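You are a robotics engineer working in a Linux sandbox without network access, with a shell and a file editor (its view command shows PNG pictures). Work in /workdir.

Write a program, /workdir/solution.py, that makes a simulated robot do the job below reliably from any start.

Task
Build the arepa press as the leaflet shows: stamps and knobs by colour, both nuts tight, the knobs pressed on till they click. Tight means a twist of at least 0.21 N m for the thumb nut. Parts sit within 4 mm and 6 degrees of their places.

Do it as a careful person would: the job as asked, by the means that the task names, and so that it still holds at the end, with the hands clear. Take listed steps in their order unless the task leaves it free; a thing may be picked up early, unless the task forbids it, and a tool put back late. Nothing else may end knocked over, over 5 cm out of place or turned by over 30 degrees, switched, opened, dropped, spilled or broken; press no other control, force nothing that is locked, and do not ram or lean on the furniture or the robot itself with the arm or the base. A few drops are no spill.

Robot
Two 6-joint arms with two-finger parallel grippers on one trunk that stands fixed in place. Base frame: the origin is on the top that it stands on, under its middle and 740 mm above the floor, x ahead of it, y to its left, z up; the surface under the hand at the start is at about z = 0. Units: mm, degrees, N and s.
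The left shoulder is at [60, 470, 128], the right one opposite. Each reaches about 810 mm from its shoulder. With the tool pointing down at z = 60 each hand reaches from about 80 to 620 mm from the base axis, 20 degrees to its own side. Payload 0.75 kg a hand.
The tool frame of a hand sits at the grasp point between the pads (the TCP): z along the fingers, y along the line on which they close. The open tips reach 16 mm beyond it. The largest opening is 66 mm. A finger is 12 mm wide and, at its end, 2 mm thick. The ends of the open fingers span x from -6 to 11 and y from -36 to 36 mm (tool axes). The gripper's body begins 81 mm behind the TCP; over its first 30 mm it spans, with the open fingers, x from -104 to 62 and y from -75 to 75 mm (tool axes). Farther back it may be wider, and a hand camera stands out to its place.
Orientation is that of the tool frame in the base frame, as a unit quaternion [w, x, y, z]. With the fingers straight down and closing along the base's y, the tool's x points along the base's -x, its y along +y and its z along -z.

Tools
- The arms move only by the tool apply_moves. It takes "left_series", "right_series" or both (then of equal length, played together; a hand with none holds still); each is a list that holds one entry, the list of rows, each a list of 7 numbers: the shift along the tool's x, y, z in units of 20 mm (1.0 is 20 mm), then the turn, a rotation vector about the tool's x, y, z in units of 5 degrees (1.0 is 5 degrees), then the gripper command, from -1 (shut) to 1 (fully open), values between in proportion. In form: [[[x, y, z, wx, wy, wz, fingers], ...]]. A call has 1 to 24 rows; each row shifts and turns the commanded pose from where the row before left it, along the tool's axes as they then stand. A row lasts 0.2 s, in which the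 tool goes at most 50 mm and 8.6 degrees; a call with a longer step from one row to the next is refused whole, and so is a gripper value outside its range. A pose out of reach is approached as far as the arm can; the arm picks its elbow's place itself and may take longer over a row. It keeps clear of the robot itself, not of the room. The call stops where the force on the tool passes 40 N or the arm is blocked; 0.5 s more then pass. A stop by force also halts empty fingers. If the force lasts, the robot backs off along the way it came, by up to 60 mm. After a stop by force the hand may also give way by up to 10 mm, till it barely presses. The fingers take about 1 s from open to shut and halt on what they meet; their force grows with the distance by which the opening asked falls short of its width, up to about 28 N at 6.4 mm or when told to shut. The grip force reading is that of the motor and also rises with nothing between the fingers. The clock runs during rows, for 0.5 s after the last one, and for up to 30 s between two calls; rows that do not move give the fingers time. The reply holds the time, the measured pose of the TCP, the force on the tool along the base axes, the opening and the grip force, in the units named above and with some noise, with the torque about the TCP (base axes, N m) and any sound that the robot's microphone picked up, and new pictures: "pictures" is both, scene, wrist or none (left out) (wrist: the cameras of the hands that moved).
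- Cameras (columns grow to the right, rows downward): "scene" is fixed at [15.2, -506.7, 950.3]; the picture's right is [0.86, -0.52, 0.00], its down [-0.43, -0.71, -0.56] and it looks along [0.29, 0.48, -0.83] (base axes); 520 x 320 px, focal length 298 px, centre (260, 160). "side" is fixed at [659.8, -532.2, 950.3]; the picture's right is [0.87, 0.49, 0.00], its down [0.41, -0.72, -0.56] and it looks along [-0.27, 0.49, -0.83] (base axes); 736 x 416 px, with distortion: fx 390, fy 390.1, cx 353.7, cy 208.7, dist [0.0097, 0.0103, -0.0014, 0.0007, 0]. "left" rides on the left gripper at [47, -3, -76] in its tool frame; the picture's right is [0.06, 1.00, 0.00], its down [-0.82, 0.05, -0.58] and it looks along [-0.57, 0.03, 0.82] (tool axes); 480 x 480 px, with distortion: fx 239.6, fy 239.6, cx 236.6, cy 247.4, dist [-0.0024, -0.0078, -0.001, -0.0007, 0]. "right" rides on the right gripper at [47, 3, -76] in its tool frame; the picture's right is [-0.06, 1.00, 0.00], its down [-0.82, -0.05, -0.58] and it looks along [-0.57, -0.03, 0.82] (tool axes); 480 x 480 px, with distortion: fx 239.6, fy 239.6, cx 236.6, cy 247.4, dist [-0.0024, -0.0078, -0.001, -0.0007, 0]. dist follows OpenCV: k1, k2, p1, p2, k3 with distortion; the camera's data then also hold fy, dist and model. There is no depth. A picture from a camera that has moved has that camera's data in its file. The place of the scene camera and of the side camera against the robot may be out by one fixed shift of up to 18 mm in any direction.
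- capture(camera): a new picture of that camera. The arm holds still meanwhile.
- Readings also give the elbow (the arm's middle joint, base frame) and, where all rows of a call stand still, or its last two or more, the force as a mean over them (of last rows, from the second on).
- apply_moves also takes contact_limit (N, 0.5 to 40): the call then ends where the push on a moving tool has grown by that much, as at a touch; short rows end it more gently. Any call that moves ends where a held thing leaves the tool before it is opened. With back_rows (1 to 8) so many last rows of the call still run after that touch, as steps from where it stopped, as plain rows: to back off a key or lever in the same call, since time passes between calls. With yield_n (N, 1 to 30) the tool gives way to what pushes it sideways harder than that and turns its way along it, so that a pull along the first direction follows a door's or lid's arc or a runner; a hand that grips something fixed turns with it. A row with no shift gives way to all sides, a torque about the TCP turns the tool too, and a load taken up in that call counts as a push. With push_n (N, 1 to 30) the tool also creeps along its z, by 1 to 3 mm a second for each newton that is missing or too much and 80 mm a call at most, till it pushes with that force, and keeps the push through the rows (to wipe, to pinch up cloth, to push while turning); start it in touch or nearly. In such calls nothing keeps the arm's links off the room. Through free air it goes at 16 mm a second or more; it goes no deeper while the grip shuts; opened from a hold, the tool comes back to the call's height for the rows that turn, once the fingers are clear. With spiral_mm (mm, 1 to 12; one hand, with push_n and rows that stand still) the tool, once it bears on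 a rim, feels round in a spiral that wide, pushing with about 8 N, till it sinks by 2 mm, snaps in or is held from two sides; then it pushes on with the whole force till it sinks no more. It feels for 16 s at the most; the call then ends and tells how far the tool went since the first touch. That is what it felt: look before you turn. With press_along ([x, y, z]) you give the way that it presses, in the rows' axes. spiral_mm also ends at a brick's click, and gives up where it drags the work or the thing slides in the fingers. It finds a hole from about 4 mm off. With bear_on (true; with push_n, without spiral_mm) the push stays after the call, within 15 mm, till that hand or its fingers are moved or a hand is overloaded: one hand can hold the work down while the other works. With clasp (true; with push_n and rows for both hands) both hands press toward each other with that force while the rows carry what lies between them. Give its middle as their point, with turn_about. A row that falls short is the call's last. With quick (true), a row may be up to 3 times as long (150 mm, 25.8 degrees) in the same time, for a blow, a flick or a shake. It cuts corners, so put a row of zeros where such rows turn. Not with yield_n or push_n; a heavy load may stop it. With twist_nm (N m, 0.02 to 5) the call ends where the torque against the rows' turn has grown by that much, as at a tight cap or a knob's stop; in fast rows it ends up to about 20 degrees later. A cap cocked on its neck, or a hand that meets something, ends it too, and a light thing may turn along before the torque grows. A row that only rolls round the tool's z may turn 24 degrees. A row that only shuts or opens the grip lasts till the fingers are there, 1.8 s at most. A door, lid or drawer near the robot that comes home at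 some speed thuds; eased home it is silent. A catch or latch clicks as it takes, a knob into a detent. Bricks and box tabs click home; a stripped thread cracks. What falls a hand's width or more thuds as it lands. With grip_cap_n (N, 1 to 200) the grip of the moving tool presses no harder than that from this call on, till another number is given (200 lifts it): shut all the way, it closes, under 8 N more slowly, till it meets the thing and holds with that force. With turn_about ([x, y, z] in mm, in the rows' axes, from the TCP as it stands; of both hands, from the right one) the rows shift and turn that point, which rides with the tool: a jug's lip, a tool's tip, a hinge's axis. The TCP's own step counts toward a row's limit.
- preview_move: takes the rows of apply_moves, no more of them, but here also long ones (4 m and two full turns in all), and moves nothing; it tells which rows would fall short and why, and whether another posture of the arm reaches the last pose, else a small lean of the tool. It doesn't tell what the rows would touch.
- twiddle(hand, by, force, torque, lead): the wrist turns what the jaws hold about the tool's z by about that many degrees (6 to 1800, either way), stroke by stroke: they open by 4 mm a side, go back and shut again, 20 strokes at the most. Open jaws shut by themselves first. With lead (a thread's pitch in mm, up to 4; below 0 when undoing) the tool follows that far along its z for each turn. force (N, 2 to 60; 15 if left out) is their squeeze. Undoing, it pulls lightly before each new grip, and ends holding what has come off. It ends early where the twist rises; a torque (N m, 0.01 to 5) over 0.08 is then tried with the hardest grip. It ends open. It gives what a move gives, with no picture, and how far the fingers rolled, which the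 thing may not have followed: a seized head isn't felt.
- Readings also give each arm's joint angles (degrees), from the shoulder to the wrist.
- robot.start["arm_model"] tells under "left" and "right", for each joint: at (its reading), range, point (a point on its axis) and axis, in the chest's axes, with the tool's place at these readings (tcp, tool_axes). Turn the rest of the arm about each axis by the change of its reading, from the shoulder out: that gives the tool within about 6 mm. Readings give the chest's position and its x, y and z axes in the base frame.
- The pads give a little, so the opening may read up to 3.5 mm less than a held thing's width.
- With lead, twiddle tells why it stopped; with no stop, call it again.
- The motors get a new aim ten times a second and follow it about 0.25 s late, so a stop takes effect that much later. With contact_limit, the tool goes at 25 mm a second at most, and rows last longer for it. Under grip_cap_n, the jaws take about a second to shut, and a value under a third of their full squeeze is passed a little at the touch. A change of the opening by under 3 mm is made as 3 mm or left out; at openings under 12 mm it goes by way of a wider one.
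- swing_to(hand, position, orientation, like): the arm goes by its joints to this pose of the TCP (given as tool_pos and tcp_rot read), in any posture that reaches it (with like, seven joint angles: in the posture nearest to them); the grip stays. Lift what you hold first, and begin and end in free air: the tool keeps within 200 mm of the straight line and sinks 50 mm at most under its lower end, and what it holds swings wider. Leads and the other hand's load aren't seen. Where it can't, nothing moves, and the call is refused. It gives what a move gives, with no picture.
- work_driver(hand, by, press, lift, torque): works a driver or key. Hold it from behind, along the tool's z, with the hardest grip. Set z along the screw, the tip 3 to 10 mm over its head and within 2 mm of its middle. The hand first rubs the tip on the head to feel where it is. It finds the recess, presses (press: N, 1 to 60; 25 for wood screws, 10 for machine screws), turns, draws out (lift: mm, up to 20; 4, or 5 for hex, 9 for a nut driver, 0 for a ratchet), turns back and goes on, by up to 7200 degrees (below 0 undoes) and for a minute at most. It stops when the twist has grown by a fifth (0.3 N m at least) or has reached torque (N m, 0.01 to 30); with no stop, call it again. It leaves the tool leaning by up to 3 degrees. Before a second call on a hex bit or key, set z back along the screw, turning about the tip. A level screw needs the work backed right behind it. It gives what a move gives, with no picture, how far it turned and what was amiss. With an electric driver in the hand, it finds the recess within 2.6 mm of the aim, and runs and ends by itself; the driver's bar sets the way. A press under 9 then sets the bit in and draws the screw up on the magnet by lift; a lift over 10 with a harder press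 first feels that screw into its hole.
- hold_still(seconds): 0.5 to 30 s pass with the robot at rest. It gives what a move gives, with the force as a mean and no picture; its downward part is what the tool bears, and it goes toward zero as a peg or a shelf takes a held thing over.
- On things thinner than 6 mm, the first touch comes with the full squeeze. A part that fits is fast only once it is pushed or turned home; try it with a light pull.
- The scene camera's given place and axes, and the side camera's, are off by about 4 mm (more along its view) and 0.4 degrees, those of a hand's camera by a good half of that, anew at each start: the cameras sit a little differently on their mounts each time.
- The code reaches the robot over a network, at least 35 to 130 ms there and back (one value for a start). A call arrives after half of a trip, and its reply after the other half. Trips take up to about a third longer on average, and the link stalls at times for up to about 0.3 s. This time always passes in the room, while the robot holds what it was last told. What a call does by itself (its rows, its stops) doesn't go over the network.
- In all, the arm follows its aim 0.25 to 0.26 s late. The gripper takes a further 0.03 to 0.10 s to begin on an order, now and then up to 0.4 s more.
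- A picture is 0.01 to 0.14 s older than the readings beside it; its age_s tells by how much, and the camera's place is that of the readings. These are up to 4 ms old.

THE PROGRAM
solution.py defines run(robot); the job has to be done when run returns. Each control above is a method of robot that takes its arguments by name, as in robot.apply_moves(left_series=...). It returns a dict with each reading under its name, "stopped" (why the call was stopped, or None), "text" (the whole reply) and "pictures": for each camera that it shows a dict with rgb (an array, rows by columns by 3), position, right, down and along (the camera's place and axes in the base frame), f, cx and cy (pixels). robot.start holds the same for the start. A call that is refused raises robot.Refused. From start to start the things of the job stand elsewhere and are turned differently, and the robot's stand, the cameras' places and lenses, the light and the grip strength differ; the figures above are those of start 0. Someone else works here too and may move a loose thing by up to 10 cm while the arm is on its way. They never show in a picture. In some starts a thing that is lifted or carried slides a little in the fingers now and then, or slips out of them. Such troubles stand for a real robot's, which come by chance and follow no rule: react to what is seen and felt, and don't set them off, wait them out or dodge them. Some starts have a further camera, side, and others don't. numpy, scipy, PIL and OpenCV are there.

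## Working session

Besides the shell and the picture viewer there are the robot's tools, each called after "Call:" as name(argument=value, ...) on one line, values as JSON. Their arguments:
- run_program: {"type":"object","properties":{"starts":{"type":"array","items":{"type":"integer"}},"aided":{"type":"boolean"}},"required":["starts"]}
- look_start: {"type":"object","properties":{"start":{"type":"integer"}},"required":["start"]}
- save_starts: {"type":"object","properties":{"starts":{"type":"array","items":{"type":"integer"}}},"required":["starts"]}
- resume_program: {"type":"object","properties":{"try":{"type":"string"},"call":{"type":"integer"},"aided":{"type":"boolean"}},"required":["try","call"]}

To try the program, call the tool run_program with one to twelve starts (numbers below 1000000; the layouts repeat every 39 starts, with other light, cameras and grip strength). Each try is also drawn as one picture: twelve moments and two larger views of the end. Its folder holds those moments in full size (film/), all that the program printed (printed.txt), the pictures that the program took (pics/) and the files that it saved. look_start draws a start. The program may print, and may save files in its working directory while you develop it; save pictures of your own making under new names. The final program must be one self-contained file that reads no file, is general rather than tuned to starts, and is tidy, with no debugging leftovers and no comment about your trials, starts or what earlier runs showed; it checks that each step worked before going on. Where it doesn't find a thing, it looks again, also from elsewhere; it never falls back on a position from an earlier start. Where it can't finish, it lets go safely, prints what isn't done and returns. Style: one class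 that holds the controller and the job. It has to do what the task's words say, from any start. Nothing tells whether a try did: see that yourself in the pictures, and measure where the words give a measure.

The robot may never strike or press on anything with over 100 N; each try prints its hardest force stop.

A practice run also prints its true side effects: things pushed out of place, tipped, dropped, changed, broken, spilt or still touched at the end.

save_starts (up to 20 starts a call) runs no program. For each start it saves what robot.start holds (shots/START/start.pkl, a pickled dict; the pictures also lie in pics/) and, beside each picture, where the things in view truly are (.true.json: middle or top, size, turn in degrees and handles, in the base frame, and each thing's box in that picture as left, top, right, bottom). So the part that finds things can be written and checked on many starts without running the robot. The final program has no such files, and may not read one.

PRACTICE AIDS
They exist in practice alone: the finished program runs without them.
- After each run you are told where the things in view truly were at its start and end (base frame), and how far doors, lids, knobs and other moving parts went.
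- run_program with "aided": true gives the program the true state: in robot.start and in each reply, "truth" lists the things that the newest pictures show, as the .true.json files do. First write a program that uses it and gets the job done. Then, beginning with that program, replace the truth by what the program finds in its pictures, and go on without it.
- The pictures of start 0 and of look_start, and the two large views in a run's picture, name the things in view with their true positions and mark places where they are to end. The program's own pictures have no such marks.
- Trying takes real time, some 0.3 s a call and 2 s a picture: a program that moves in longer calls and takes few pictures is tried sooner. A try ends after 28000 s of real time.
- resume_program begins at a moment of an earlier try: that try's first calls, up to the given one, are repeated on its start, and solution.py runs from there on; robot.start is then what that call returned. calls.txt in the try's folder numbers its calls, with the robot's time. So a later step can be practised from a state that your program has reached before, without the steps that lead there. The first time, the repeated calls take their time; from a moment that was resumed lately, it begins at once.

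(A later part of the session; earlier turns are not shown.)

```bash
cd /workdir && cat src/f_job.py
```

```text
    # ------------------------------------------------------------ choosing grips

    def place_of(self, kind, slot):
        return self.bed @ pose((slot, 0, HANDLING[kind].seat))

    def grips(self, part, where, rise, floor, leans=LEANS):
        """For each hand and lean that can take or leave the part there: (cost, yaw)."""
        room = self.room(part, floor)
        options = {(hand, lean): best_grip(self.arms[hand], room, part.kind, where, lean, rise) for hand in HANDS for lean in leans}
        return {key: option for key, option in options.items() if option[1] is not None}

    def plan(self, part, slot):
        """How to carry a part toward its place: straight there, or first to a spot from which that goes better."""
        manner, place = HANDLING[part.kind], self.place_of(part.kind, slot)
        leans = sorted({*LEANS, *manner.leans})
        takes = self.grips(part, part.pose, 15.0, part.pose[2, 3] if part.kind != "bridge" else 0.0, leans)
        leaves = self.grips(part, place, manner.entry - manner.seat + manner.hover[1], max(manner.seat, PLATE_Z), manner.leans)
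        best = self.pair(part, takes, leaves, place)
        if takes and leaves and (best is None or best.cost > RELAY_COST):
            for spot in self.relay_spots(part, min(takes, key=takes.get)[0], min(leaves, key=leaves.get)[0]):
                at_spot = self.grips(part, spot, 15.0, 0.0, leans)
                first, second = self.pair(part, takes, at_spot, spot, False), self.pair(part, at_spot, leaves, place)
                if first and second and (best is None or first.cost + second.cost + RELAY_COST < best.cost):
                    best = first
                    best.cost += second.cost + RELAY_COST
        if best is None:
            raise RuntimeError(f"no way was found to carry the {part.kind}")
        return best

    @staticmethod
    def pair(part, takes, leaves, where, final=True):
        easy_lean = 3.5 if part.kind == "nut" and final else 16.0
        plans = [SimpleNamespace(cost=takes[key][0] + leaves[key][0] + (key[1] / easy_lean) ** 2, hand=key[0], lean=key[1],
                                 take_yaw=takes[key][1], leave_yaw=leaves[key][1], where=where, final=final)
                 for key in takes if key in leaves]
        return min(plans, key=lambda plan: plan.cost, default=None)

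    def relay_spots(self, part, giver, taker):
        """A few bare spots, well apart, that both hands reach easily."""
        if part.kind == "bridge":
            return []
        spots = level_grid(110, 600, -280, 290, 0.0, 14.0).reshape(-1, 3)
        radius = max(r for piece in PROFILES[part.kind] for r, _ in piece)
        gaps = np.minimum(clearance(self.room(part), spots), [norm(self.clutter[:, :2] - spot[:2], axis=1).min() + 10 for spot in spots])
        far = np.max([norm(spots[:, :2] - self.arms[hand].shoulder[:2], axis=1) for hand in (giver, taker)], axis=0)
        costs = np.maximum(far, 470) + 1.5 * np.maximum(radius + 60 - gaps, 0)
        chosen = []
        for index in np.argsort(costs):
            if len(chosen) < 4 and gaps[index] > radius + 20 and all(norm(spots[index] - other) > 60 for other in chosen):
                chosen.append(spots[index])
        return [pose(spot) for spot in chosen]

    # ------------------------------------------------------------ measuring parts

    def local_bed(self, view):
        """The bed's pose as it lies in this view, which takes out what is left of the arm's error here."""
        clear = altered(view)
        for part in self.parts:
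            if part is self.held or not self.on_open_bench(part.pose[:3, 3]):
                where = view.tool @ part.in_hand if part is self.held else part.pose
                for body in BODIES[part.kind]:
                    cover(clear.free, view, carry(where, body), 5)
        bed = fit_bed(clear, self.bed, spread_of(2.5, 0.4), 7)
        self.note("bed", clear.bed_fit.count, clear.bed_fit.support, step_between(self.bed, clear.bed_fit.pose, view.tool[:3, 3]) * [1, 1, 1, 57, 57, 57])
        return self.bed if bed is None else bed

    def measure_hold(self, part, view):
        """Measures where the held part sits in the fingers; it can slide on the pads and pivot between them."""
        bare, model = altered(view, camera=view.mount), part_model(part.kind, part.colour, "held")
        found = scan_pose([bare], part.in_hand, model, [(0, 6, 19), (2, 8, 17), (4, 10, 21), (1, 1, 3)], PINCH)
        fit = fit_pose([bare], part.in_hand, model, spread_of((3, 0.7, 3), (0.7, 2, 0.4)), (2.5, 2, 1.5), PINCH, found)
        self.note("hold", fit.count, fit.support, step_between(part.in_hand, fit.pose, PINCH) * [1, 1, 1, 57, 57, 57])
        if fit.support > 0.5:
            part.in_hand = fit.pose

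    def measure_fitted(self, part, views):
        """Fits a part that lies on the bed, near its pose on the map, in views that are first anchored on the bed."""
        views = [altered(view, camera=self.bed @ inv(self.local_bed(view)) @ view.camera) for view in views]
        model, pivot = part_model(part.kind, part.colour, "fitted"), part.pose[:3, 3]
        ways = [(0, 3, 7), (1, 3, 7), (2, 4, 7), (3, 8, 7), (4, 8, 7)] if part.kind == "ring" else [(0, 4, 9), (1, 4, 9), (2, 10, 21)]
        found = scan_pose(views, raised(part.pose, 2), model, ways, pivot)
        return fit_pose(views, part.pose, model, spread_of(4, 4 if part.kind == "ring" else 1), (2.5, 2, 1.5), pivot, found)

    def refind(self, part, view):
        """Updates a part that is to be taken from a view; False if the view doesn't show it near its last place."""
        if not self.on_open_bench(part.pose[:3, 3]):
            fit = self.measure_fitted(part, [view])
        elif part.kind == "bridge":
            fit = fit_bridge([view], part.pose, spread_of((5, 5, 1.5), 1))
        else:
            fit = sight_part(view, part.kind, part.colour, part.pose[:3, 3] * (1, 1, 0), (6, 6, 1.2))
            fit.support = fit.quality
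        self.note("refind", fit.pose[:3, 3] - part.pose[:3, 3], fit.count, fit.support)
        if fit.support > 0.55:
            part.pose = fit.pose
        return fit.support > 0.55

    def search(self, part):
        """Finds a part that is not where it was: first close by, then over the whole bench."""
        self.parts = [other for other in self.parts if other is not part]
        last = part.pose[:3, 3] * (1, 1, 0)
        hand = min(HANDS, key=lambda hand: norm(last - self.arms[hand].shoulder))
        views, count = [], len(self.parts)
        for shift in ((0, 0), (-90, 0), (90, 0), (0, 90), (0, -90)):
            view = self.look_at(hand, last + (*shift, 0), height=250.0)
            views += [view] if view else []
            self.take_stock(views)
            if len(self.parts) > count:
                return
        self.take_stock(self.survey())

    # ------------------------------------------------------------ taking and leaving

    def take(self, part, plan):
        """Looks at the part from above and from close by, and lifts it. False if it isn't there or isn't held."""
        hand, arm, manner = plan.hand, self.arms[plan.hand], HANDLING[part.kind]
        self.fingers[hand] = manner.opening / 33 - 1
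        view = self.look_at(hand, part.pose[:3, 3]) if self.on_open_bench(part.pose[:3, 3]) else None
        found = view is None or self.refind(part, view)
        if found:
            self.travel(hand, readings_for(arm, backed_off(grip_pose(part.kind, part.pose, plan.take_yaw, plan.lean))))
            found = self.refind(part, self.see(hand))
        if not found:
            self.search(part)
            return False
        grip = grip_pose(part.kind, part.pose, plan.take_yaw, plan.lean)
        self.glide(hand, backed_off(grip, 16))
        self.line_up(hand, grip, 0.0, manner.pinch, 1.3 if part.kind == "nut" else 2.0)
        self.note("before grip", step_between(grip, self.tool(hand), grip[:3, 3]) * [1, 1, 1, 57, 57, 57])
        self.set_fingers(hand, 0)
        self.note("gripped", self.opening(hand), self.reply[hand + "_gripper_force"])
        if not self.holds(hand, part):
            self.let_go(hand, manner.opening)
            return False
        self.held, part.in_hand = part, pinched(part.kind, inv(self.tool(hand)) @ part.pose)
        self.glide(hand, raised(self.tool(hand), 22))
        return True

    def holds(self, hand, part):
        return abs(self.opening(hand) - HANDLING[part.kind].width + 1) < 4

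    def let_go(self, hand, opening):
        """Takes the pressure off, opens the fingers and draws them back."""
        self.drive(hand, [self.joints(hand)])
        self.held = None
        self.set_fingers(hand, opening)
        self.glide(hand, backed_off(self.tool(hand)))

    def set_down(self, part, plan):
        hand, arm = plan.hand, self.arms[plan.hand]

        def tool_at(height):
            return plan.where @ pose(UP * height, rot_z(radians(plan.leave_yaw))) @ inv(part.in_hand)

        self.travel(hand, readings_for(arm, tool_at(20)))
        self.measure_hold(part, self.see(hand))
        self.glide(hand, tool_at(-5), pace=6.0)
        part.pose = pose(carry(self.tool(hand), part.in_hand[:3, 3]) * (1, 1, 0), plan.where[:3, :3])
        self.let_go(hand, HANDLING[part.kind].opening)

    # ------------------------------------------------------------ fitting parts

    def push(self, hand, force, rows=2, **options):
        """Presses straight down with this force."""
        arm, tool = self.arms[hand], self.tool(hand)
        here, below = (forward(arm, readings_for(arm, raised(tool, height))) for height in (0, -5))
        down = here[:3, :3].T @ (below[:3, 3] - here[:3, 3])
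        self.play(hand, [np.zeros(6)] * rows, push_n=force, press_along=list(map(float, down / norm(down))), **options)

    def wiggle(self, hand, tool, radius):
        """Circles about a pose, so that a part that has caught on an edge slips home."""
        turns = np.linspace(0, 2 * pi, 11)
        poses = [pose((radius * cos(a), radius * sin(a), 0)) @ tool for a in turns] + [tool]
        self.drive(hand, [readings_for(self.arms[hand], T) for T in poses])

    def insert(self, part, plan, slot):
        """Brings the held part over its place and into it, feeling for the way in where it meets a rim."""
        hand, manner = plan.hand, HANDLING[part.kind]

        def tool_at(bed, height, aside=0.0):
            return bed @ pose((slot, aside, height), rot_z(radians(plan.leave_yaw))) @ inv(part.in_hand)

        def foot(bed):
            return carry(inv(bed) @ self.tool(hand), part.in_hand[:3, 3]) - (slot, 0, 0)

        for attempt in range(4):
            hover = tool_at(self.bed, manner.entry + manner.hover[1], manner.hover[0])
            if attempt:
                self.glide(hand, raised(self.tool(hand), manner.entry + 15 - foot(self.bed)[2]), pace=15.0)
                self.glide(hand, hover)
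            else:
                self.travel(hand, readings_for(self.arms[hand], hover))
            view = self.see(hand)
            bed = self.local_bed(view)
            self.measure_hold(part, view)
            self.show(view, part, bed, slot)
            self.line_up(hand, tool_at(bed, manner.entry), 5.0, part.in_hand[:3, 3], 0.7)
            self.note("lined", foot(bed))
            self.sink(hand, 16)
            self.note("sunk", foot(bed), self.reply[hand + "_contact_force"])
            if foot(bed)[2] > manner.entry - 3:
                self.push(hand, 9, spiral_mm=4)
                self.note("spiral", foot(bed), self.reply[hand + "_contact_force"])
            if part.kind == "nut":
                self.show(self.see(hand), part, bed, slot)
                return bed
            if foot(bed)[2] < manner.entry - 2 and norm(foot(bed)[:2]) < 5.5:
                if part.kind == "knob":
                    return bed
                for _ in range(3):
                    self.glide(hand, tool_at(bed, max(manner.seat - 4, foot(bed)[2] - 45)), pace=7.0)
                    self.note("down", foot(bed), self.reply[hand + "_contact_force"])
                    if part.kind == "ring" or foot(bed)[2] > manner.seat + 3:
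                        self.wiggle(hand, tool_at(bed, max(manner.seat - 6, foot(bed)[2] - 10)), 3.0)
                        self.note("wiggled", foot(bed), self.reply[hand + "_contact_force"])
                    if foot(bed)[2] < manner.seat + 3:
                        return bed
        raise RuntimeError(f"the {part.kind} would not go in")

    def screw_on(self, part, plan, slot, bed):
        hand = plan.hand
        for by in (360, 360, 720, 720, 1080, 1080, 1080):
            self.reply = self.robot.twiddle(hand=hand, by=by, lead=1.25, torque=0.3, force=20)
            self.forget_aim(hand)
            self.held = None
            self.fingers[hand] = self.opening(hand) / 33 - 1
            self.note("twiddled", carry(inv(bed) @ self.tool(hand), PINCH * UP) - (slot, 0, 0), self.opening(hand), self.reply[hand + "_wrist_torque"], np.degrees(self.joints(hand)))
            text = self.reply["text"]
            part.pose = self.bed @ pose((slot, 0, carry(inv(bed) @ self.tool(hand), PINCH * UP)[2] - 14))
            self.show(self.see(hand), part, bed, slot)
            if self.reply["stopped"]:
                break

    def press_on(self, part, plan, slot, bed):
        hand = plan.hand
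        for force in (15, 28):
            self.push(hand, force, 10)
            self.note("pressed", carry(inv(bed) @ self.tool(hand), part.in_hand[:3, 3]) - (slot, 0, 0), self.reply[hand + "_contact_force"])
            if "click" in self.reply["text"]:
                break

    def is_home(self, part, plan, slot):
        """Checks by eye, in doubt from a second side too, that the part sits in its place."""
        place, views = self.place_of(part.kind, slot), [self.see(plan.hand)]
        for second_look in (False, True):
            part.pose = place
            fit = self.measure_fitted(part, views)
            off = (inv(place) @ fit.pose)[:3, 3]
            self.note("home", fit.count, fit.support, off, tilt_deg(fit.pose))
            self.show(views[-1], part, self.bed, slot, fit.pose)
            if part.kind != "ring" or (fit.support > 0.5 and off[2] < (0.8 if second_look else 0.2) and norm(off[:2]) < 3.2):
                return True
            if not second_look:
                view = self.look_at(plan.hand, place[:3, 3], turn_deg=35.0 * SIDE[plan.hand], height=125.0, least_lean=30)
                views += [view] if view else []
        part.pose = fit.pose
        return False

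    def carry_on(self, kind, colour, slot):
        """Moves a part of this kind one stage on; True once it sits in its place."""
        loose = [part for part in self.stock(kind, colour) if part.slot is None]
        if not loose:
            self.take_stock(self.survey())
            return False
        part = min(loose, key=lambda part: (bool(self.on_open_bench(part.pose[:3, 3])), abs(carry(inv(self.bed), part.pose[:3, 3])[0] - 4 * slot)))
        plan = self.plan(part, slot)
        self.note("PLAN", kind, colour, slot, part.pose[:3, 3], plan.hand, plan.lean, round(plan.cost, 1), plan.final)
        if not self.take(part, plan):
            return False
        if not plan.final:
            self.set_down(part, plan)
            return False
        bed = self.insert(part, plan, slot)
        if kind == "nut":
            self.screw_on(part, plan, slot, bed)
        if kind == "knob":
            self.press_on(part, plan, slot, bed)
        self.let_go(plan.hand, HANDLING[kind].opening)
        if not self.is_home(part, plan, slot):
            return False
        part.slot = slot
        return True

    def recover(self):
        """After a mishap: puts a held part back where it came from, or looks for one that has been lost."""
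        hand, part = self.busy_hand, self.held
        if part and self.holds(hand, part):
            options = self.grips(part, part.pose, 15.0, 0.0, (round(tilt_deg(part.in_hand @ pose(R=rot_x(pi)))),))
            yaw = next((yaw for (other, _), (_, yaw) in options.items() if other == hand), 0.0)
            self.set_down(part, SimpleNamespace(hand=hand, where=part.pose, leave_yaw=yaw))
        elif part:
            self.held, part.pose = None, pose(self.tool(hand)[:3, 3] * (1, 1, 0))
            self.search(part)

    def fit_part(self, kind, colour, slot):
        for _ in range(7):
            try:
                if self.carry_on(kind, colour, slot):
                    return
            except RuntimeError as trouble:
                self.note("TROUBLE", trouble)
                self.recover()
        raise RuntimeError(f"the {kind} could not be fitted")

    def prepare(self):
        views = self.survey()
        self.take_stock(views)
        self.clutter = find_clutter(views)

    def build(self):
        self.prepare()
        for step in STEPS:
            self.fit_part(*step)


RELAY_COST = 4.0
STEPS = ([("ring", None, x) for x in POCKET_X] + [("stamp", colour, x) for colour, x in zip(COLOURS, POCKET_X)]
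         + [("sleeve", None, x) for x in POST_X] + [("bridge", None, 0.0)] + [("nut", None, x) for x in POST_X]
         + [("knob", colour, x) for colour, x in zip(COLOURS, POCKET_X)])
```

```bash
cd /workdir && cat src/a_geom.py src/z_dev.py
```

```text
"""Builds the arepa press: rings, stamps, sleeves, bridge, thumb nuts and knobs, in the leaflet's order.

Both hands first survey the bench. The bed, whose shape is known, serves as the target that calibrates
each arm. Every part is then found again from close by, picked, measured in the fingers together with
the bed, fitted, and checked by eye. Lengths are in mm, angles in radians unless a name says otherwise.
"""
import itertools
from math import acos, atan2, cos, degrees, hypot, pi, radians, sin
from types import SimpleNamespace

import cv2
import numpy as np
from scipy.optimize import least_squares
from scipy.spatial.transform import Rotation

# ---------------------------------------------------------------- geometry

UP = np.array([0.0, 0.0, 1.0])
norm = np.linalg.norm
inv = np.linalg.inv


def rot(vector):
    return cv2.Rodrigues(np.asarray(vector, float))[0]


def rotvec(R):
    return Rotation.from_matrix(R).as_rotvec()


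def rot_x(a):
    return np.array([[1, 0, 0], [0, cos(a), -sin(a)], [0, sin(a), cos(a)]])


def rot_y(a):
    return np.array([[cos(a), 0, sin(a)], [0, 1, 0], [-sin(a), 0, cos(a)]])


def rot_z(a):
    return np.array([[cos(a), -sin(a), 0], [sin(a), cos(a), 0], [0, 0, 1]])


def pose(position=(0, 0, 0), R=None):
    T = np.eye(4)
    T[:3, 3] = position
    if R is not None:
        T[:3, :3] = R
    return T


def carry(T, points):
    return np.asarray(points, float) @ T[:3, :3].T + T[:3, 3]


def raised(T, height):
    return pose(UP * height) @ T


def nudged(T, step, pivot):
    """T shifted by step[:3] and turned by step[3:] about the pivot."""
    R = rot(step[3:])
    return pose(pivot + step[:3] - R @ pivot, R) @ T


def step_between(A, B, pivot):
    """The step for which nudged(A, step, pivot) is B."""
    D = B @ inv(A)
    return np.r_[carry(D, pivot) - pivot, rotvec(D[:3, :3])]


def tilt_deg(T):
    return degrees(acos(min(1.0, T[2, 2])))


def heading(T):
    return atan2(T[1, 0], T[0, 0])


def pointing_down(yaw_deg, lean_deg=0.0):
    """Tool axes with the fingers down, leaning toward the yaw direction, and the camera behind them."""
    return rot_z(radians(yaw_deg)) @ rot_y(radians(-lean_deg)) @ np.diag([-1.0, 1.0, -1.0])


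# ---------------------------------------------------------------- arms

JOINTS = [0, 1, 3, 4, 5, 6]
FLANGE = np.array([[0.0, 0, 1], [0, 1, 0], [-1, 0, 0]])
# Expected size of an arm's errors: joint offsets, base shift, tool shift, tool turn, sag of three joints.
ERROR_SIZE = np.r_[np.radians([2.5] * 6), [6.0] * 3, [3.0] * 3, np.radians([0.6] * 2), np.radians([0.5] * 3)]


def make_arm(model, chest):
    """Links and joint conventions of an arm, with angles that are zero when it points straight ahead."""
    points = np.array(model["point"])[JOINTS] + chest
    tcp = np.array(model["tcp"]) + chest
    links = norm(np.diff([points[1], points[2], points[4], tcp], axis=0), axis=1)
    arm = SimpleNamespace(shoulder=points[1], links=links, error=np.zeros(len(ERROR_SIZE)))
    angles = inverse(arm, pose(tcp, np.array(model["tool_axes"]).T))
    arm.sign = np.sign((chain(arm, angles)[2] * np.array(model["axis"])[JOINTS]).sum(1))
    arm.zero = np.radians(np.array(model["at"])[JOINTS]) - arm.sign * angles
    limits = (np.radians(np.array(model["range"])[JOINTS]) - arm.zero[:, None]) * arm.sign[:, None]
    arm.low, arm.high = limits.min(1), limits.max(1)
    return arm


def chain(arm, a):
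    """The tool's pose at the joint angles a, and a point and the direction of each joint's axis."""
    base = rot_z(a[0])
    upper, fore = base @ rot_y(a[1]), base @ rot_y(a[1] + a[2])
    hand = fore @ rot_x(a[3]) @ rot_y(a[4])
    elbow = arm.shoulder + upper[:, 0] * arm.links[0]
    wrist = elbow + fore[:, 0] * arm.links[1]
    tool = pose(wrist + hand[:, 0] * arm.links[2], hand @ rot_x(a[5]) @ FLANGE)
    points = np.array([arm.shoulder, arm.shoulder, elbow, wrist, wrist, wrist])
    return tool, points, np.array([UP, base[:, 1], base[:, 1], fore[:, 0], hand[:, 1], hand[:, 0]])


def forward(arm, a):
    return chain(arm, a)[0]


def jacobian(arm, a):
    tool, points, axes = chain(arm, a)
    return np.vstack([np.cross(axes, tool[:3, 3] - points).T, axes.T])


def inverse(arm, T):
    """Joint angles (elbow up) for a tool pose, or None beyond the arm's reach."""
    upper, fore, hand = arm.links
    wrist = T[:3, 3] - T[:3, 2] * hand - arm.shoulder
    bend = (wrist @ wrist - upper ** 2 - fore ** 2) / (2 * upper * fore)
    if abs(bend) >= 1:
        return None
    azimuth, bend = atan2(wrist[1], wrist[0]), acos(bend)
    lift = -atan2(wrist[2], hypot(wrist[0], wrist[1])) - atan2(fore * sin(bend), upper + fore * cos(bend))
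    M = (rot_z(azimuth) @ rot_y(lift + bend)).T @ T[:3, :3] @ FLANGE.T
    pitch = acos(min(1.0, max(-1.0, M[0, 0])))
    return np.array([azimuth, lift, bend, atan2(M[1, 0], -M[2, 0]), pitch, atan2(M[0, 1], M[0, 2])])


def joint_error(error, a):
    """What the true joint angles have over their readings: offsets, and sag under the links' weight."""
    upper, fore = cos(a[1]), cos(a[1] + a[2])
    return error[:6] + np.array([0, error[14] * (upper + fore), error[15] * fore, 0, error[16] * cos(a[1] + a[2] + a[4]), 0])


def tool_error(error):
    return pose(error[9:12], rot([error[12], error[13], 0]))


def true_pose(arm, a, error=None):
    """Where the tool truly is when the joints read a."""
    error = arm.error if error is None else error
    return pose(error[6:9]) @ forward(arm, a + joint_error(error, a)) @ tool_error(error)


def readings_for(arm, T):
    """The joint readings at which the tool truly is at T, or None."""
    a = inverse(arm, pose(-arm.error[6:9]) @ T @ inv(tool_error(arm.error)))
    return None if a is None else a - joint_error(arm.error, a - joint_error(arm.error, a))


def read_pose(reply, hand):
    w, x, y, z = reply[hand + "_tcp_rot"]
    return pose(reply[hand + "_tool_pos"], Rotation.from_quat([x, y, z, w]).as_matrix())


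def read_joints(arm, reply, hand):
    """The joint readings, refined by the finer reading of the tool's position."""
    a = (np.radians(np.array(reply[hand + "_joint angles"])[JOINTS]) - arm.zero) * arm.sign
    tool, weight = forward(arm, a), np.array([1 / 0.12] * 3 + [1 / 0.0012] * 3)
    miss = step_between(tool, read_pose(reply, hand), tool[:3, 3])
    system = np.vstack([jacobian(arm, a) * weight[:, None], np.eye(6) / 0.001])
    return a + np.linalg.lstsq(system, np.r_[miss * weight, np.zeros(6)], rcond=None)[0]


import pickle, os, sys, traceback, time, copy
np.set_printoptions(suppress=True,precision=1,linewidth=250)
class Proxy:
    def __init__(s,r): s.r=r; s.start=r.start; s.Refused=r.Refused; s.log=[]; s.n=0; s.truth={}
    def __getattr__(s,k):
        def f(**a):
            o=getattr(s.r,k)(**a); s.n+=1
            s.log.append((k,a,{x:y for x,y in o.items() if x!='pictures'}))
            if o.get('truth'): s.truth=o['truth']
            extra=[l[:200] for l in o['text'].split('\n') if not l.startswith(('left_','right_','chest','time','left joints','right joints','picture','truth')) and '.png' not in l]
            if extra: print('   !!',s.n,k,*extra,file=NOTES,flush=True)
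            return o
        return f
class Dev(PressBuilder):
    def note(s,*a): print('  ',s.robot.n,*[round(float(x),2) if isinstance(x,(float,np.floating)) else x for x in a],file=NOTES,flush=True)
    def show(s,view,part,bed,slot,T=None):
        if T is None: T=view.tool@part.in_hand if part is s.held else part.pose
        B=[t for t in s.robot.truth if 'bed' in t['name']]
        if B:
            B=pose(B[0]['centre'],rot_z(radians(B[0]['yaw'])))@pose((0,2,-52)); c=carry(inv(bed)@T,(0,0,BODIES[part.kind][-1][:,2].max()/2))
            for t in s.robot.truth:
                p=carry(inv(B),t['centre'])
                if part.kind in t['name'] and norm((p-c)[:2])<30: s.note('    est',c-(slot,0,0),'true',p-(slot,0,0),'tilt',t['tilt'],round(t['yaw']-degrees(heading(B))) if part.kind=='bridge' else '')
    def see(s,hand):
        v=super().see(hand); v.n=s.robot.n
        META.append(dict(n=v.n,tag=sys._getframe(1).f_code.co_name,hand=hand,joints=v.joints,tool=v.tool,mount=v.mount,opening=v.opening,bed=s.bed,truth=s.robot.truth,step=STEP,
             parts=copy.deepcopy(s.parts),held=[i for i,p in enumerate(s.parts) if p is s.held])); return v
    def save(s,i):
        d={k:v for k,v in vars(s).items() if k not in('robot','reply')}; d['step']=i; d['n']=s.robot.n
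        pickle.dump(d,open(f'state{i:02d}.pkl','wb')); s.note('STATE',i,'t',s.reply['time_s'],'real',round(time.time()-T0))
def run(robot):
    global NOTES,META,STEP,T0; NOTES=open('notes.txt','w'); META=[]; STEP=-1; T0=time.time(); P=Proxy(robot)
    try:
        if RESUME:
            d=pickle.load(open(RESUME,'rb')); b=Dev.__new__(Dev); b.robot=P; b.reply=robot.start; first=d.pop('step'); P.n=d.pop('n'); vars(b).update(d)
        else:
            b=Dev(P); b.prepare(); first=0
            b.note('found',len(b.parts),b.leaflet is not None,len(b.fixes))
        for STEP in range(first,LAST):
            b.save(STEP)
            if STEP not in SKIP: b.fit_part(*STEPS[STEP])
        b.save(LAST); AFTER(b); print('all steps done')
    except Exception: traceback.print_exc(file=NOTES); print('failed in step',STEP,repr(sys.exc_info()[1])); NOTES.flush()
    pickle.dump((robot.start,P.log),open('log.pkl','wb')); pickle.dump(META,open('meta.pkl','wb'))
RESUME=None; LAST=17; SKIP=()
def AFTER(b): b.park(b.busy_hand)
```

```bash
cd /workdir && cat src/b_view.py
```

```text
# ---------------------------------------------------------------- pictures

COLOURS = ("yellow", "red", "green", "blue")


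def make_view(picture, tool_read):
    """A hand camera's picture with its lens, its given mount on the tool and its feature maps."""
    u, _, vt = np.linalg.svd(np.array([picture["right"], picture["down"], picture["along"]]).T)
    rgb = cv2.GaussianBlur(picture["rgb"].astype(np.float32), (0, 0), 0.7)
    rgb *= 160 / max(float(np.percentile(rgb[:190:4, ::4, 1], 65)), 20.0)
    return SimpleNamespace(
        rgb=rgb, maps={}, mount=inv(tool_read) @ pose(picture["position"], u @ vt),
        focal=np.array([picture["f"], picture.get("fy", picture["f"])]),
        centre=np.array([picture["cx"], picture["cy"]]), dist=np.array(picture.get("dist", np.zeros(5)), float),
        free=np.ones(rgb.shape[:2], np.uint8))


def altered(view, **changes):
    return SimpleNamespace(**{**vars(view), "free": view.free.copy(), **changes})


def feature(view, name):
    """A map that is high on things of the named look; a clear edge in it is a step of about 0.3."""
    if name not in view.maps:
        r, g, b = cv2.split(view.rgb)
        top = np.maximum(np.maximum(r, g), b) + 15
        view.maps[name] = {
            "yellow": lambda: (np.minimum(r * 0.8, g) - b - np.maximum(0, 0.6 * r - g)) / top,
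            "red": lambda: (r - np.maximum(1.6 * g - 0.6 * b, b)) / top,
            "green": lambda: (g - np.maximum(r, b)) / top * 1.3,
            "blue": lambda: (b - np.maximum(r, g * 0.9)) / top,
            "steel": lambda: (b - r) / top * 2,
            "hollow": lambda: -np.log(b + 25),
            "dark": lambda: -top / 160,
        }[name]()
    return view.maps[name]


def distort(view, x, y):
    k1, k2, p1, p2, k3 = view.dist
    r2 = np.minimum(x * x + y * y, 3.0)
    gain = 1 + r2 * (k1 + r2 * (k2 + r2 * k3))
    return np.stack([x * gain + 2 * p1 * x * y + p2 * (r2 + 2 * x * x),
                     y * gain + p1 * (r2 + 2 * y * y) + 2 * p2 * x * y], -1)


def project(view, points):
    X = (np.asarray(points, float) - view.camera[:3, 3]) @ view.camera[:3, :3]
    depth = np.maximum(X[..., 2], 2.0)
    return distort(view, X[..., 0] / depth, X[..., 1] / depth) * view.focal + view.centre


def lift_pixel(view, pixel, height):
    """The point at this height that a pixel shows; None if the pixel looks too level or upward."""
    seen = (np.asarray(pixel, float) - view.centre) / view.focal
    ray = view.camera[:3, :3] @ np.r_[2 * seen - distort(view, *seen), 1.0]
    if ray[2] > -0.25 * norm(ray):
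        return None
    return view.camera[:3, 3] + ray * (height - view.camera[2, 3]) / ray[2]


def sample(image, uv, interpolation=cv2.INTER_LINEAR, border=cv2.BORDER_REPLICATE):
    uv = np.asarray(uv, np.float32)
    grid = uv.reshape(-1, uv.shape[-2] if uv.ndim > 2 else 1, 2)
    values = cv2.remap(image, grid, None, interpolation, borderMode=border)
    return values.reshape(uv.shape[:-1] + image.shape[2:])


def level_grid(x0, x1, y0, y1, z, cell):
    x, y = np.meshgrid(np.arange(x0, x1, cell), np.arange(y0, y1, cell), indexing="ij")
    return np.stack([x, y, np.full_like(x, z)], -1).astype(float)


def visible(mask, uv):
    return sample(mask, uv, cv2.INTER_NEAREST, cv2.BORDER_CONSTANT) > 0


def cover(mask, view, points, margin=3):
    """Clears the mask where a convex body with these corners stands in the picture."""
    hull = cv2.convexHull(np.clip(project(view, points), -3000, 3000).round().astype(np.int32))
    cv2.fillConvexPoly(mask, hull, 0)
    if margin:
        cv2.polylines(mask, [hull], True, 0, 2 * margin)


# ---------------------------------------------------------------- fitting shapes to edges

def circle(centre, radius, count=24):
    """Points and directions of a level circle, with its inside on the left."""
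    a = np.arange(count) * 2 * pi / count
    return (np.stack([np.cos(a), np.sin(a), 0 * a], 1) * radius + centre,
            np.stack([-np.sin(a), np.cos(a), 0 * a], 1))


def segment(start, end, spacing):
    start, end = np.array(start, float), np.array(end, float)
    count = max(2, int(norm(end - start) / spacing))
    along = (np.arange(count)[:, None] + 0.5) / count
    return start + (end - start) * along, np.tile((end - start) / norm(end - start), (count, 1))


def rectangle(x0, x1, y0, y1, z, spacing):
    corners = [(x0, y0, z), (x1, y0, z), (x1, y1, z), (x0, y1, z)]
    sides = [segment(corners[i], corners[(i + 1) % 4], spacing) for i in range(4)]
    return np.vstack([side[0] for side in sides]), np.vstack([side[1] for side in sides])


def silhouette(view, T, corners, spacing=3.0):
    """Points and directions along the outline of a convex body, as this view sees it at the pose T."""
    uv = project(view, carry(T, corners)).astype(np.float32)
    order = cv2.convexHull(uv, clockwise=True, returnPoints=False).ravel()
    order = np.r_[order, order[0]]
    run = np.r_[0, np.cumsum(norm(np.diff(uv[order], axis=0), axis=1))]
    at = np.linspace(0, run[-1], int(np.clip(run[-1] / spacing, 24, 90)), endpoint=False)
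    points = np.stack([np.interp(at, run, corners[order, k]) for k in range(3)], 1)
    directions = np.roll(points, -1, 0) - np.roll(points, 1, 0)
    return points, directions / np.maximum(norm(directions, axis=1), 1e-6)[:, None]


def edge_response(view, look, uv, normal, offsets):
    """How strongly an edge of this look shows at each offset (px) along each point's outward normal."""
    image = view.rgb if look == "any" else feature(view, look)
    side = np.stack([-normal[:, 1], normal[:, 0]], 1)[:, None]

    def profile(shift):
        at = uv[:, None] + normal[:, None] * (offsets + shift)[:, None]
        return sum(sample(image, at + k * side) for k in (-1, 0, 1)) / 3

    blur_shift = -0.7 if look == "hollow" else 0.0
    step = profile(blur_shift - 0.8) - profile(blur_shift + 0.8)
    return norm(step, axis=-1) / 200 if look == "any" else step


def edges_in_view(view, T, edges):
    """Of a list of (look, points, directions), the points that can be seen, with their pixels and normals."""
    for look, points, directions in edges:
        world = carry(T, points)
        uv = project(view, world)
        along = project(view, world + directions @ T[:3, :3].T * 0.2) - uv
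        normal = np.stack([-along[:, 1], along[:, 0]], 1) / np.maximum(norm(along, axis=1), 1e-6)[:, None]
        seen = visible(view.free, uv)
        if seen.any():
            yield look, points[seen], uv[seen], normal[seen]


def match_edges(view, T, edges, reach):
    """For each model point in view: the point, the nearest clear edge within reach px, its normal and strength."""
    offsets = np.arange(-reach - 0.5, reach + 0.51, 0.5)
    found = []
    for look, points, uv, normal in edges_in_view(view, T, edges):
        response = edge_response(view, look, uv, normal, offsets)
        inner = response[:, 1:-1]
        peaks = np.where((inner >= response[:, :-2]) & (inner >= response[:, 2:]) & (inner > 0), inner, 0)
        best = (np.sqrt(peaks) * (1 - 0.5 * (offsets[1:-1] / reach) ** 2)).argmax(1)
        rows = np.arange(len(best))
        before, peak, after = (response[rows, best + k] for k in range(3))
        fine = np.clip(0.5 * (before - after) / np.minimum(before - 2 * peak + after, -1e-9), -1, 1)
        found.append((points, uv + normal * (offsets[best + 1] + 0.5 * fine)[:, None], normal, peaks[rows, best]))
    return [np.concatenate(column) for column in zip(*found)]


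def edge_slopes(view, world, normal, pivot):
    """How far (px) each point moves along its normal for a unit of each component of a step."""
    across = (project(view, world + np.vstack([np.zeros(3), np.eye(3) * 0.05])[:, None]) * normal).sum(-1)
    slope = (across[1:] - across[0]).T / 0.05
    return np.column_stack([slope, np.cross(world - pivot, slope)])


def scan_pose(views, guess, model, ways, pivot):
    """Tries steps along the given ways, as (component, reach, count), in all combinations; returns the pose with the most edges."""
    shares = np.array(list(itertools.product(*[np.linspace(-1, 1, count) for _, _, count in ways])))
    units = np.array([np.eye(6)[k] * (reach if k < 3 else radians(reach)) for k, reach, _ in ways])
    offsets = np.arange(-40, 40.1, 0.5)
    for scale in (1.0, 0.3):
        steps, score = shares * scale @ units, np.zeros(len(shares))
        for view in views:
            for look, points, uv, normal in edges_in_view(view, guess, model(view, guess)):
                response = np.maximum(edge_response(view, look, uv, normal, offsets), 1e-4).astype(np.float32)
                response = np.tanh(response / 0.06) * (response / cv2.dilate(response, np.ones((1, 7)))) ** 2
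                moved = steps @ edge_slopes(view, carry(guess, points), normal, pivot).T
                index = np.clip((moved + 40.25) * 2, 0, len(offsets) - 1).astype(int)
                score += response[np.arange(len(uv)), index].sum(1) - 0.06 * len(uv) * scale * norm(shares, axis=1)
        guess = nudged(guess, steps[score.argmax()], pivot)
    return guess


def fit_pose(views, guess, model, spread, reaches, pivot=None, start=None):
    """Moves a model from its guessed pose till its edges lie on those of the pictures.

    model(view, T) gives the edges; spread is the guess's uncertainty (shift, and turn about the pivot).
    The result holds the pose, how many points were in view, the share of them that found their edge,
    and the information that the pictures gave about the step."""
    pivot = guess[:3, 3] if pivot is None else pivot
    step = np.zeros(6) if start is None else step_between(guess, start, pivot)
    for reach in reaches:
        T = nudged(guess, step, pivot)
        matched = [(view, match_edges(view, T, model(view, T), reach)) for view in views]
        matched = [(view, matches) for view, matches in matched if matches]
        if sum(len(matches[0]) for _, matches in matched) < 10:
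            return SimpleNamespace(pose=guess, count=0, support=0.0, information=np.zeros((6, 6)))
        strength = np.concatenate([matches[3] for _, matches in matched])
        trust = np.clip(strength / 0.05 - 0.5, 0, 1) / (0.5 + 0.15 * reach) ** 2
        for _ in range(3):
            T, rows = nudged(guess, step, pivot), []
            for view, (points, edge, normal, _) in matched:
                world = carry(T, points)
                rows.append(np.column_stack([edge_slopes(view, world, normal, pivot + step[:3]),
                                             ((project(view, world) - edge) * normal).sum(1)]))
            J, miss = np.vstack(rows)[:, :6], np.vstack(rows)[:, 6]
            weight = trust / (1 + (miss / (0.5 * reach)) ** 2) ** 2
            information = J.T @ (J * weight[:, None])
            step = step - np.linalg.solve(information + np.diag(spread ** -2.0), J.T @ (weight * miss) + step / spread ** 2)
    hits = (abs(miss) < 1.2) & (strength > 0.04)
    return SimpleNamespace(pose=nudged(guess, step, pivot), count=len(hits), support=hits.mean(), information=information)


def spread_of(shift, turn_deg):
    return np.r_[np.broadcast_to(shift, 3), np.radians(np.broadcast_to(turn_deg, 3))].astype(float)
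```

```bash
cd /workdir && cat src/c_shapes.py
```

```text
# ---------------------------------------------------------------- shapes

PLATE_Z = 21.0
POCKET_X = (-108.0, -36.0, 36.0, 108.0)
POST_X = (-162.0, 162.0)
LABEL_Y = -42.05

BED_EDGES = (
    [(colour, *rectangle(x - 29.75, x + 29.75, LABEL_Y - 8.4, LABEL_Y + 8.4, PLATE_Z, 5)) for colour, x in zip(COLOURS, POCKET_X)]
    + [("any", *circle((x, 0, PLATE_Z), 29.0)) for x in POCKET_X]
    + [("any", *rectangle(-180, 180, -54, 50, PLATE_Z, 7))])


BRIDGE_SIZE = (360.0, 34.0, 12.0)
BRIDGE_HOLES = POST_X[:1] + POCKET_X + POST_X[1:]
BRIDGE_TOP = rectangle(-180, 180, -17, 17, 12, 6)
BRIDGE_EDGES = [("any", *BRIDGE_TOP)] + [("any", *circle((x, 0, 12), 6.0, 12)) for x in BRIDGE_HOLES]

LABEL_ROW = np.array([(x, LABEL_Y, PLATE_Z) for x in POCKET_X])
# The leaflet stands on a slope; its frame lies on the bench, in the middle of its foot. It shows four coloured discs.
LEAFLET_ROW = np.array([(x, 26.5, 46.0) for x in (47.0, 83.0, 119.0, 155.0)])
LEAFLET_HALF_WIDTH, LEAFLET_HEIGHT, LEAFLET_SLOPE = 212.0, 270.0, radians(60)
LEAFLET_EDGES = [(look, points @ rot_x(LEAFLET_SLOPE).T, directions @ rot_x(LEAFLET_SLOPE).T) for look, points, directions in
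                 [(colour, *circle((x, 53, 0), 11, 16)) for colour, x in zip(COLOURS, LEAFLET_ROW[:, 0])]
                 + [("any", *rectangle(-210, 211, 7, 309, 0, 25))]]

# The round parts, each as convex pieces given by (radius, height) steps. A part's frame is in the middle of its foot.
PROFILES = {
    "ring": [[(28, 0), (28, 28)]],
    "stamp": [[(24, 0), (24, 13), (23, 14)], [(10, 14), (10, 44)], [(5, 44), (5, 112)]],
    "sleeve": [[(12, 0), (12, 55)]],
    "nut": [[(9, 0), (9, 8)], [(15.7, 8), (15.7, 17), (15, 18)]],
    "knob": [[(16, 0), (16, 15)], [(19, 15), (19, 23), (13, 30)]],
}
BODIES = {kind: [np.vstack([circle((0, 0, z), r, 32)[0] for r, z in piece]) for piece in pieces] for kind, pieces in PROFILES.items()}
SUNK_STAMP = [np.vstack([circle((0, 0, z), 25.5, 32)[0] for z in (27.9, 28)])]
BODIES["bridge"] = [np.array(list(itertools.product((-180.0, 180.0), (-17.0, 17.0), (0.0, 12.0))))]
RING_MOUTH = circle((0, 0, 27.5), 25.6, 64)


def ring_edges(view, T, sunk=False):
    """Both edges of a ring's rim, and what can be seen of its foot from inside and, unless it is sunk, from outside."""
    eye = carry(inv(T), view.camera[:3, 3])
    edges = [("any", *circle((0, 0, 27.4), radius, 44)) for radius in (25.7, 27.6)]
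    points, directions = circle((0, 0, 0), 25.7, 64)
    seen = norm((points + (eye - points) * 28 / eye[2])[:, :2], axis=1) < 23.7
    edges.append(("any", points[seen], directions[seen]))
    points, directions = circle((0, 0, 0), 27.9, 64)
    seen = ((eye - points) * points).sum(1) > 110
    edges.append(("any", points[seen & (not sunk)], directions[seen & (not sunk)]))
    return [edge for edge in edges if len(edge[1])]


def part_model(kind, colour, state="loose"):
    """The function that gives a part's edges in a view, when it is loose, held or fitted."""
    if kind == "ring":
        return lambda view, T: [("hollow", *RING_MOUTH)] if state == "loose" else ring_edges(view, T, state == "fitted")
    if kind == "bridge":
        return lambda *_: BRIDGE_EDGES
    pieces = SUNK_STAMP if (kind, state) == ("stamp", "fitted") else BODIES[kind][:2]

    def outline(view, T):
        edges = []
        for piece in pieces:
            points, directions = silhouette(view, T, piece)
            keep = np.ones(len(points), bool)
            for other in pieces:
                if other is not piece:
                    keep &= ~inside_outline(project(view, carry(T, other)), project(view, carry(T, points)))
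            edges.append((colour or "dark", points[keep], directions[keep]))
        return [edge for edge in edges if len(edge[1])]

    return outline


def inside_outline(corners, uv):
    hull = cv2.convexHull(corners.astype(np.float32), clockwise=False)[:, 0]
    sides, to_point = np.roll(hull, -1, 0) - hull, uv[:, None] - hull
    return (sides[:, 0] * to_point[..., 1] - sides[:, 1] * to_point[..., 0] > -0.7 * norm(sides, axis=1)).all(1)


def finger_outline(opening, side):
    """Corners of one finger's outline in the tool frame: outer back, tip (three corners), inner back."""
    corners = np.array([(12.1, 13.1, -7.9), (7.4, 1.6, 17.1), (7.4, 0, 17.1), (-2.5, 0, 17), (-17.1, 4, -23)])
    return (corners + (0, opening / 2, 0)) * (1, side, 1)


def finger_edges(opening):
    edges = []
    for side in (1, -1):
        corners = finger_outline(opening, side)
        for i in (0, 2, 3):
            points, directions = segment(corners[i], corners[i + 1], norm(corners[i] - corners[i + 1]) / 14.5)
            edges.append(("dark", points[2:-2], directions[2:-2] * side))
    return edges


def hide_fingers(view, tool, opening):
    for side in (1, -1):
        root = (np.array([(19.6, 31.5, -48), (-36, 9, -75), (-42, 120, -75), (14, 120, -27), (14, 25, -27)])
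                + (0, opening / 2, 0)) * (1, side, 1)
        cover(view.free, view, carry(tool, np.vstack([finger_outline(opening, side), root[:3]])))
        cover(view.free, view, carry(tool, root))


# ---------------------------------------------------------------- finding things

def blobs(view, look, least):
    """Centre (px) and area of each patch with this look that lies clear of the fingers."""
    mask = (feature(view, look) > (-0.48 if look == "dark" else 0.2)).astype(np.uint8)
    mask = cv2.morphologyEx(mask, cv2.MORPH_CLOSE, np.ones((3, 3))) & view.free
    _, _, stats, centres = cv2.connectedComponentsWithStats(mask)
    return [(centre, area) for centre, area in zip(centres[1:], stats[1:, cv2.CC_STAT_AREA]) if area > least]


def colour_rows(view, marks):
    """Poses of a thing that bears a yellow, red, green and blue mark in a row, with the marks seen and their pixels."""
    spots = []
    for index, colour in enumerate(COLOURS):
        points = [lift_pixel(view, centre, marks[0, 2]) for centre, _ in blobs(view, colour, 30)]
        spots.append([(index, point) for point in points if point is not None][:12])
    rows = []
    for row in itertools.chain(itertools.product(*spots), itertools.product(*spots[:3]), itertools.product(*spots[1:])):
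        seen, points = marks[[index for index, _ in row]], np.array([point for _, point in row])
        x = seen[:, 0] - seen[:, 0].mean()
        along = x @ points / (x @ x)
        cost = norm(points - points.mean(0) - np.outer(x, along), axis=1).max() / np.ptp(x) * 3 + abs(norm(along) - 1)
        if cost < 0.6 and along[1] < -0.7 * norm(along):
            R = rot_z(atan2(along[1], along[0]))
            rows.append(SimpleNamespace(cost=cost - 0.1 * len(row), pose=pose(points.mean(0) - R @ seen.mean(0), R),
                                        marks=seen, pixels=project(view, points)))
    return sorted(rows, key=lambda row: row.cost)


def find_bed(view):
    """Looks for the bed by its labels, without trust in the camera's pose. Returns its pose in this view, or None."""
    pivot, spread = view.camera[:3, 3], spread_of(10, 3)
    for row in colour_rows(view, LABEL_ROW)[:3]:
        def misses(step):
            seen = project(view, carry(nudged(row.pose, step * spread, pivot), row.marks))
            return np.r_[(seen - row.pixels).ravel() / 2, step]

        guess = nudged(row.pose, least_squares(misses, np.zeros(6), loss="soft_l1").x * spread, pivot)
        bed = fit_bed(view, guess, spread, 8)
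        if bed is not None:
            return bed
    return None


def fit_bed(view, guess, spread, reach):
    """The bed as this view has it, or None. What that tells about the arm is kept with the view."""
    pivot = view.camera[:3, 3]
    rough = fit_pose([view], guess, lambda *_: BED_EDGES[:4], spread, (reach, reach, 0.6 * reach), pivot)
    fit = fit_pose([view], guess, lambda *_: BED_EDGES, spread, (0.7 * reach, 3, 2, 1.5), pivot, rough.pose)
    view.bed_fit = fit
    if fit.count * fit.support < 50 or fit.support < 0.7:
        return None
    doubt = inv(fit.information / 4 + np.diag(spread_of(100, 30) ** -2.0)) + np.diag(spread_of(0.6, 0.15) ** 2)
    view.fix = SimpleNamespace(hand=view.hand, joints=view.joints, mount=view.mount, root=np.linalg.cholesky(inv(doubt)).T,
                               camera_in_bed=inv(fit.pose) @ view.camera)
    return fit.pose


def find_leaflet(views, bed):
    """The leaflet's pose from its row of coloured discs, or None."""
    rows = [row for view in views for row in colour_rows(view, LEAFLET_ROW)[:3] if carry(inv(bed), row.pose[:3, 3])[1] > 70]
    fits = []
    for row in sorted(rows, key=lambda row: row.cost)[:8]:
        discs = carry(row.pose, LEAFLET_ROW.mean(0))
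        near = [view for view in views if norm(view.camera[:3, 3] - discs) < 480]
        fits.append(fit_pose(near, row.pose, lambda *_: LEAFLET_EDGES, spread_of((15, 15, 0.1), (0.01, 0.01, 4)), (10, 8, 5, 3), discs))
    best = max(fits, key=lambda fit: fit.support, default=None)
    return best.pose if best and best.support > 0.35 else None


def ring_spots(view):
    """Places on the bench where this view shows a dark hollow as wide as a ring."""
    x, y = view.camera[:2, 3]
    grid = level_grid(x - 400, x + 400, y - 400, y + 400, 27.5, 2.0)
    uv = project(view, grid)
    hollow, seen = sample(feature(view, "hollow"), uv), visible(view.free, uv)
    slopes = np.gradient(hollow)
    size = np.hypot(*slopes) + 0.04
    offsets = np.mgrid[-15:16, -15:16] * 2.0
    radius = np.hypot(*offsets) + 1e-6
    band = np.exp(-((radius - 25.0) / 1.5) ** 2)
    score = sum(cv2.filter2D(slope / size * seen, -1, -offset / radius * band / band.sum()) for slope, offset in zip(slopes, offsets))
    return [grid[i, j] * (1, 1, 0) for i, j in np.argwhere((score > 0.22) & (score == cv2.dilate(score, np.ones((15, 15)))))]


def blob_spots(view, kind, colour):
    """Places on the bench where this view shows a patch of the part's colour and about its size."""
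    body, spots = BODIES[kind][0] if kind == "stamp" else np.vstack(BODIES[kind]), []
    for centre, area in blobs(view, colour or "dark", 40):
        point = lift_pixel(view, centre, np.ptp(body[:, 2]) / 2 + 2 * (kind == "stamp"))
        if point is not None and norm(point - view.camera[:3, 3]) < 520:
            outline = cv2.convexHull(project(view, body + point * (1, 1, 0)).astype(np.float32))
            if 0.4 < area / cv2.contourArea(outline) < 1.9:
                spots.append(point * (1, 1, 0))
    return spots


def sight_part(view, kind, colour, spot, spread=(6, 6, 1.0), reach_mm=5.0):
    """Fits a round part that stands upright near the spot. The result's quality is near 1 for a true find."""
    model = part_model(kind, colour)
    reach = float(np.clip(reach_mm * view.focal[0] / norm(spot - view.camera[:3, 3]), 3, 12))
    fit = fit_pose([view], pose(spot), model, spread_of(spread, 0.2), (reach, 0.6 * reach, 2.5, 2))
    fit.share = fit.count / sum(len(edge[1]) for edge in model(view, fit.pose))
    fit.quality = fit.support * min(1.0, 0.3 + fit.share)
    return fit


def find_round_parts(views, kind, colour, allowed):
    """All upright parts of one kind on the bench, best first, as (score, position). allowed(spot) screens places."""
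    groups = []
    for view in views:
        for spot in ring_spots(view) if kind == "ring" else blob_spots(view, kind, colour):
            if not allowed(spot):
                continue
            fit = sight_part(view, kind, colour, spot)
            if fit.quality > 0.6:
                group = next((group for group in groups if norm(group[0][1] - fit.pose[:3, 3]) < 16), None)
                if group is None:
                    groups.append(group := [])
                group.append((fit.quality ** 4 * min(fit.count, 60) / 60, fit.pose[:3, 3] * (1, 1, 0)))
    found = [(max(score for score, _ in group) + 0.1 * sum(score for score, _ in group),
              np.average([spot for _, spot in group], axis=0, weights=[score ** 3 for score, _ in group])) for group in groups]
    return sorted(found, key=lambda item: -item[0])


def find_bridge(views, allowed):
    """The bridge, as the longest band of steel on the bench, fitted in all views; None if there is none."""
    cell = 3.0
    grid = level_grid(-60, 720, -510, 510, 18.0, cell)
    total, weight = np.zeros(grid.shape[:2]), np.full(grid.shape[:2], 1e-3)
    for view in views:
        uv, steel = project(view, grid), feature(view, "steel")
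        near = visible(view.free, uv) * np.clip(2 - norm(grid - view.camera[:3, 3], axis=-1) / 300, 0, 1)
        total += near * np.clip(sample(steel, uv) - np.median(steel[:190:4, ::4]), -0.1, 0.3)
        weight += near
    evidence = (total / weight * allowed(grid)).astype(np.float32)
    x, y = np.mgrid[-66:67, -66:67] * cell
    best = (0.0, None)
    for yaw in np.radians(np.arange(-180, 0, 2)):
        along, across = abs(x * cos(yaw) + y * sin(yaw)), abs(y * cos(yaw) - x * sin(yaw))
        bar, around = (along < 180) & (across < 16), (along < 195) & (across < 33)
        score = cv2.filter2D(evidence, -1, (bar / bar.sum() - (around & ~bar) / (around & ~bar).sum()).astype(np.float32),
                             borderType=cv2.BORDER_CONSTANT)
        if score.max() > best[0]:
            best = (score.max(), pose(grid.reshape(-1, 3)[score.argmax()] - 12 * UP, rot_z(yaw)))
    if best[0] < 0.06:
        return None
    fits = [fit_bridge(views, raised(best[1], height) @ pose(R=rot_x(radians(roll))), spread_of(6, 3))
            for height, roll in ((-6, 0), (6, 0), (0, 22), (0, -22))]
    fit = max(fits, key=lambda fit: fit.support)
    return fit if fit.support > 0.45 else None


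def fit_bridge(views, guess, spread):
    views = [view for view in views if norm(view.camera[:3, 3] - guess[:3, 3]) < 480]
    rough = fit_pose(views, guess, lambda *_: [("steel", *BRIDGE_TOP)], spread, (8, 6, 4))
    return fit_pose(views, guess, lambda *_: BRIDGE_EDGES, spread, (3, 2, 2), start=rough.pose)


def find_clutter(views):
    """Points of the middle of the bench at which all views see something other than its bare top."""
    grid = level_grid(60, 640, -330, 330, 6.0, 6.0).reshape(-1, 3)
    bare = np.zeros(len(grid), bool)
    for view in views:
        shade = feature(view, "hollow")
        sharp = cv2.dilate(np.hypot(*np.gradient(cv2.GaussianBlur(shade, (0, 0), 0.8))), np.ones((9, 9)))
        uv = project(view, grid)
        bare |= visible(view.free, uv) & (norm(grid - view.camera[:3, 3], axis=1) < 430) & (sample(sharp, uv) < 0.025)
    return grid[~bare]


def calibrate(arms, fixes):
    """Sets the errors of both arms so that all their sights of the bed agree; returns the bed's pose."""
    count = len(ERROR_SIZE)

    def unpack(x):
        errors = {hand: x[3 + i * count:3 + (i + 1) * count] * ERROR_SIZE for i, hand in enumerate(arms)}
        return pose((x[0], x[1], 0), rot_z(x[2] / 200)), errors

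    def misses(x, trust):
        bed, errors = unpack(x)
        out = [x[3:]]
        for fix, weight in zip(fixes, trust):
            camera = true_pose(arms[fix.hand], fix.joints, errors[fix.hand]) @ fix.mount
            out.append(weight * fix.root @ step_between(bed @ fix.camera_in_bed, camera, camera[:3, 3]))
        return np.concatenate(out)

    middle = np.median([true_pose(arms[fix.hand], fix.joints) @ fix.mount @ inv(fix.camera_in_bed) for fix in fixes], axis=0)
    x = np.r_[middle[:2, 3], heading(middle) * 200, np.concatenate([arm.error / ERROR_SIZE for arm in arms.values()])]
    trust = np.ones(len(fixes))
    for _ in range(3):
        x = least_squares(misses, x, args=(trust,), max_nfev=4).x
        left = misses(x, np.ones(len(fixes)))[2 * count:].reshape(-1, 6)
        trust = 1 / (1 + (left ** 2).sum(1) / 25)
    bed, errors = unpack(x)
    for hand, arm in arms.items():
        arm.error = errors[hand]
    arm.misses = left
    return bed


LEAST_SCORE = {"ring": 0.6, "stamp": 0.25, "knob": 0.25, "sleeve": 0.25, "nut": 0.3}


def new_part(kind, colour, where):
    """A part on the map. Its slot is the x of its place on the bed, once it is fitted there."""
    return SimpleNamespace(kind=kind, colour=colour, pose=where, slot=None, in_hand=None)
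```

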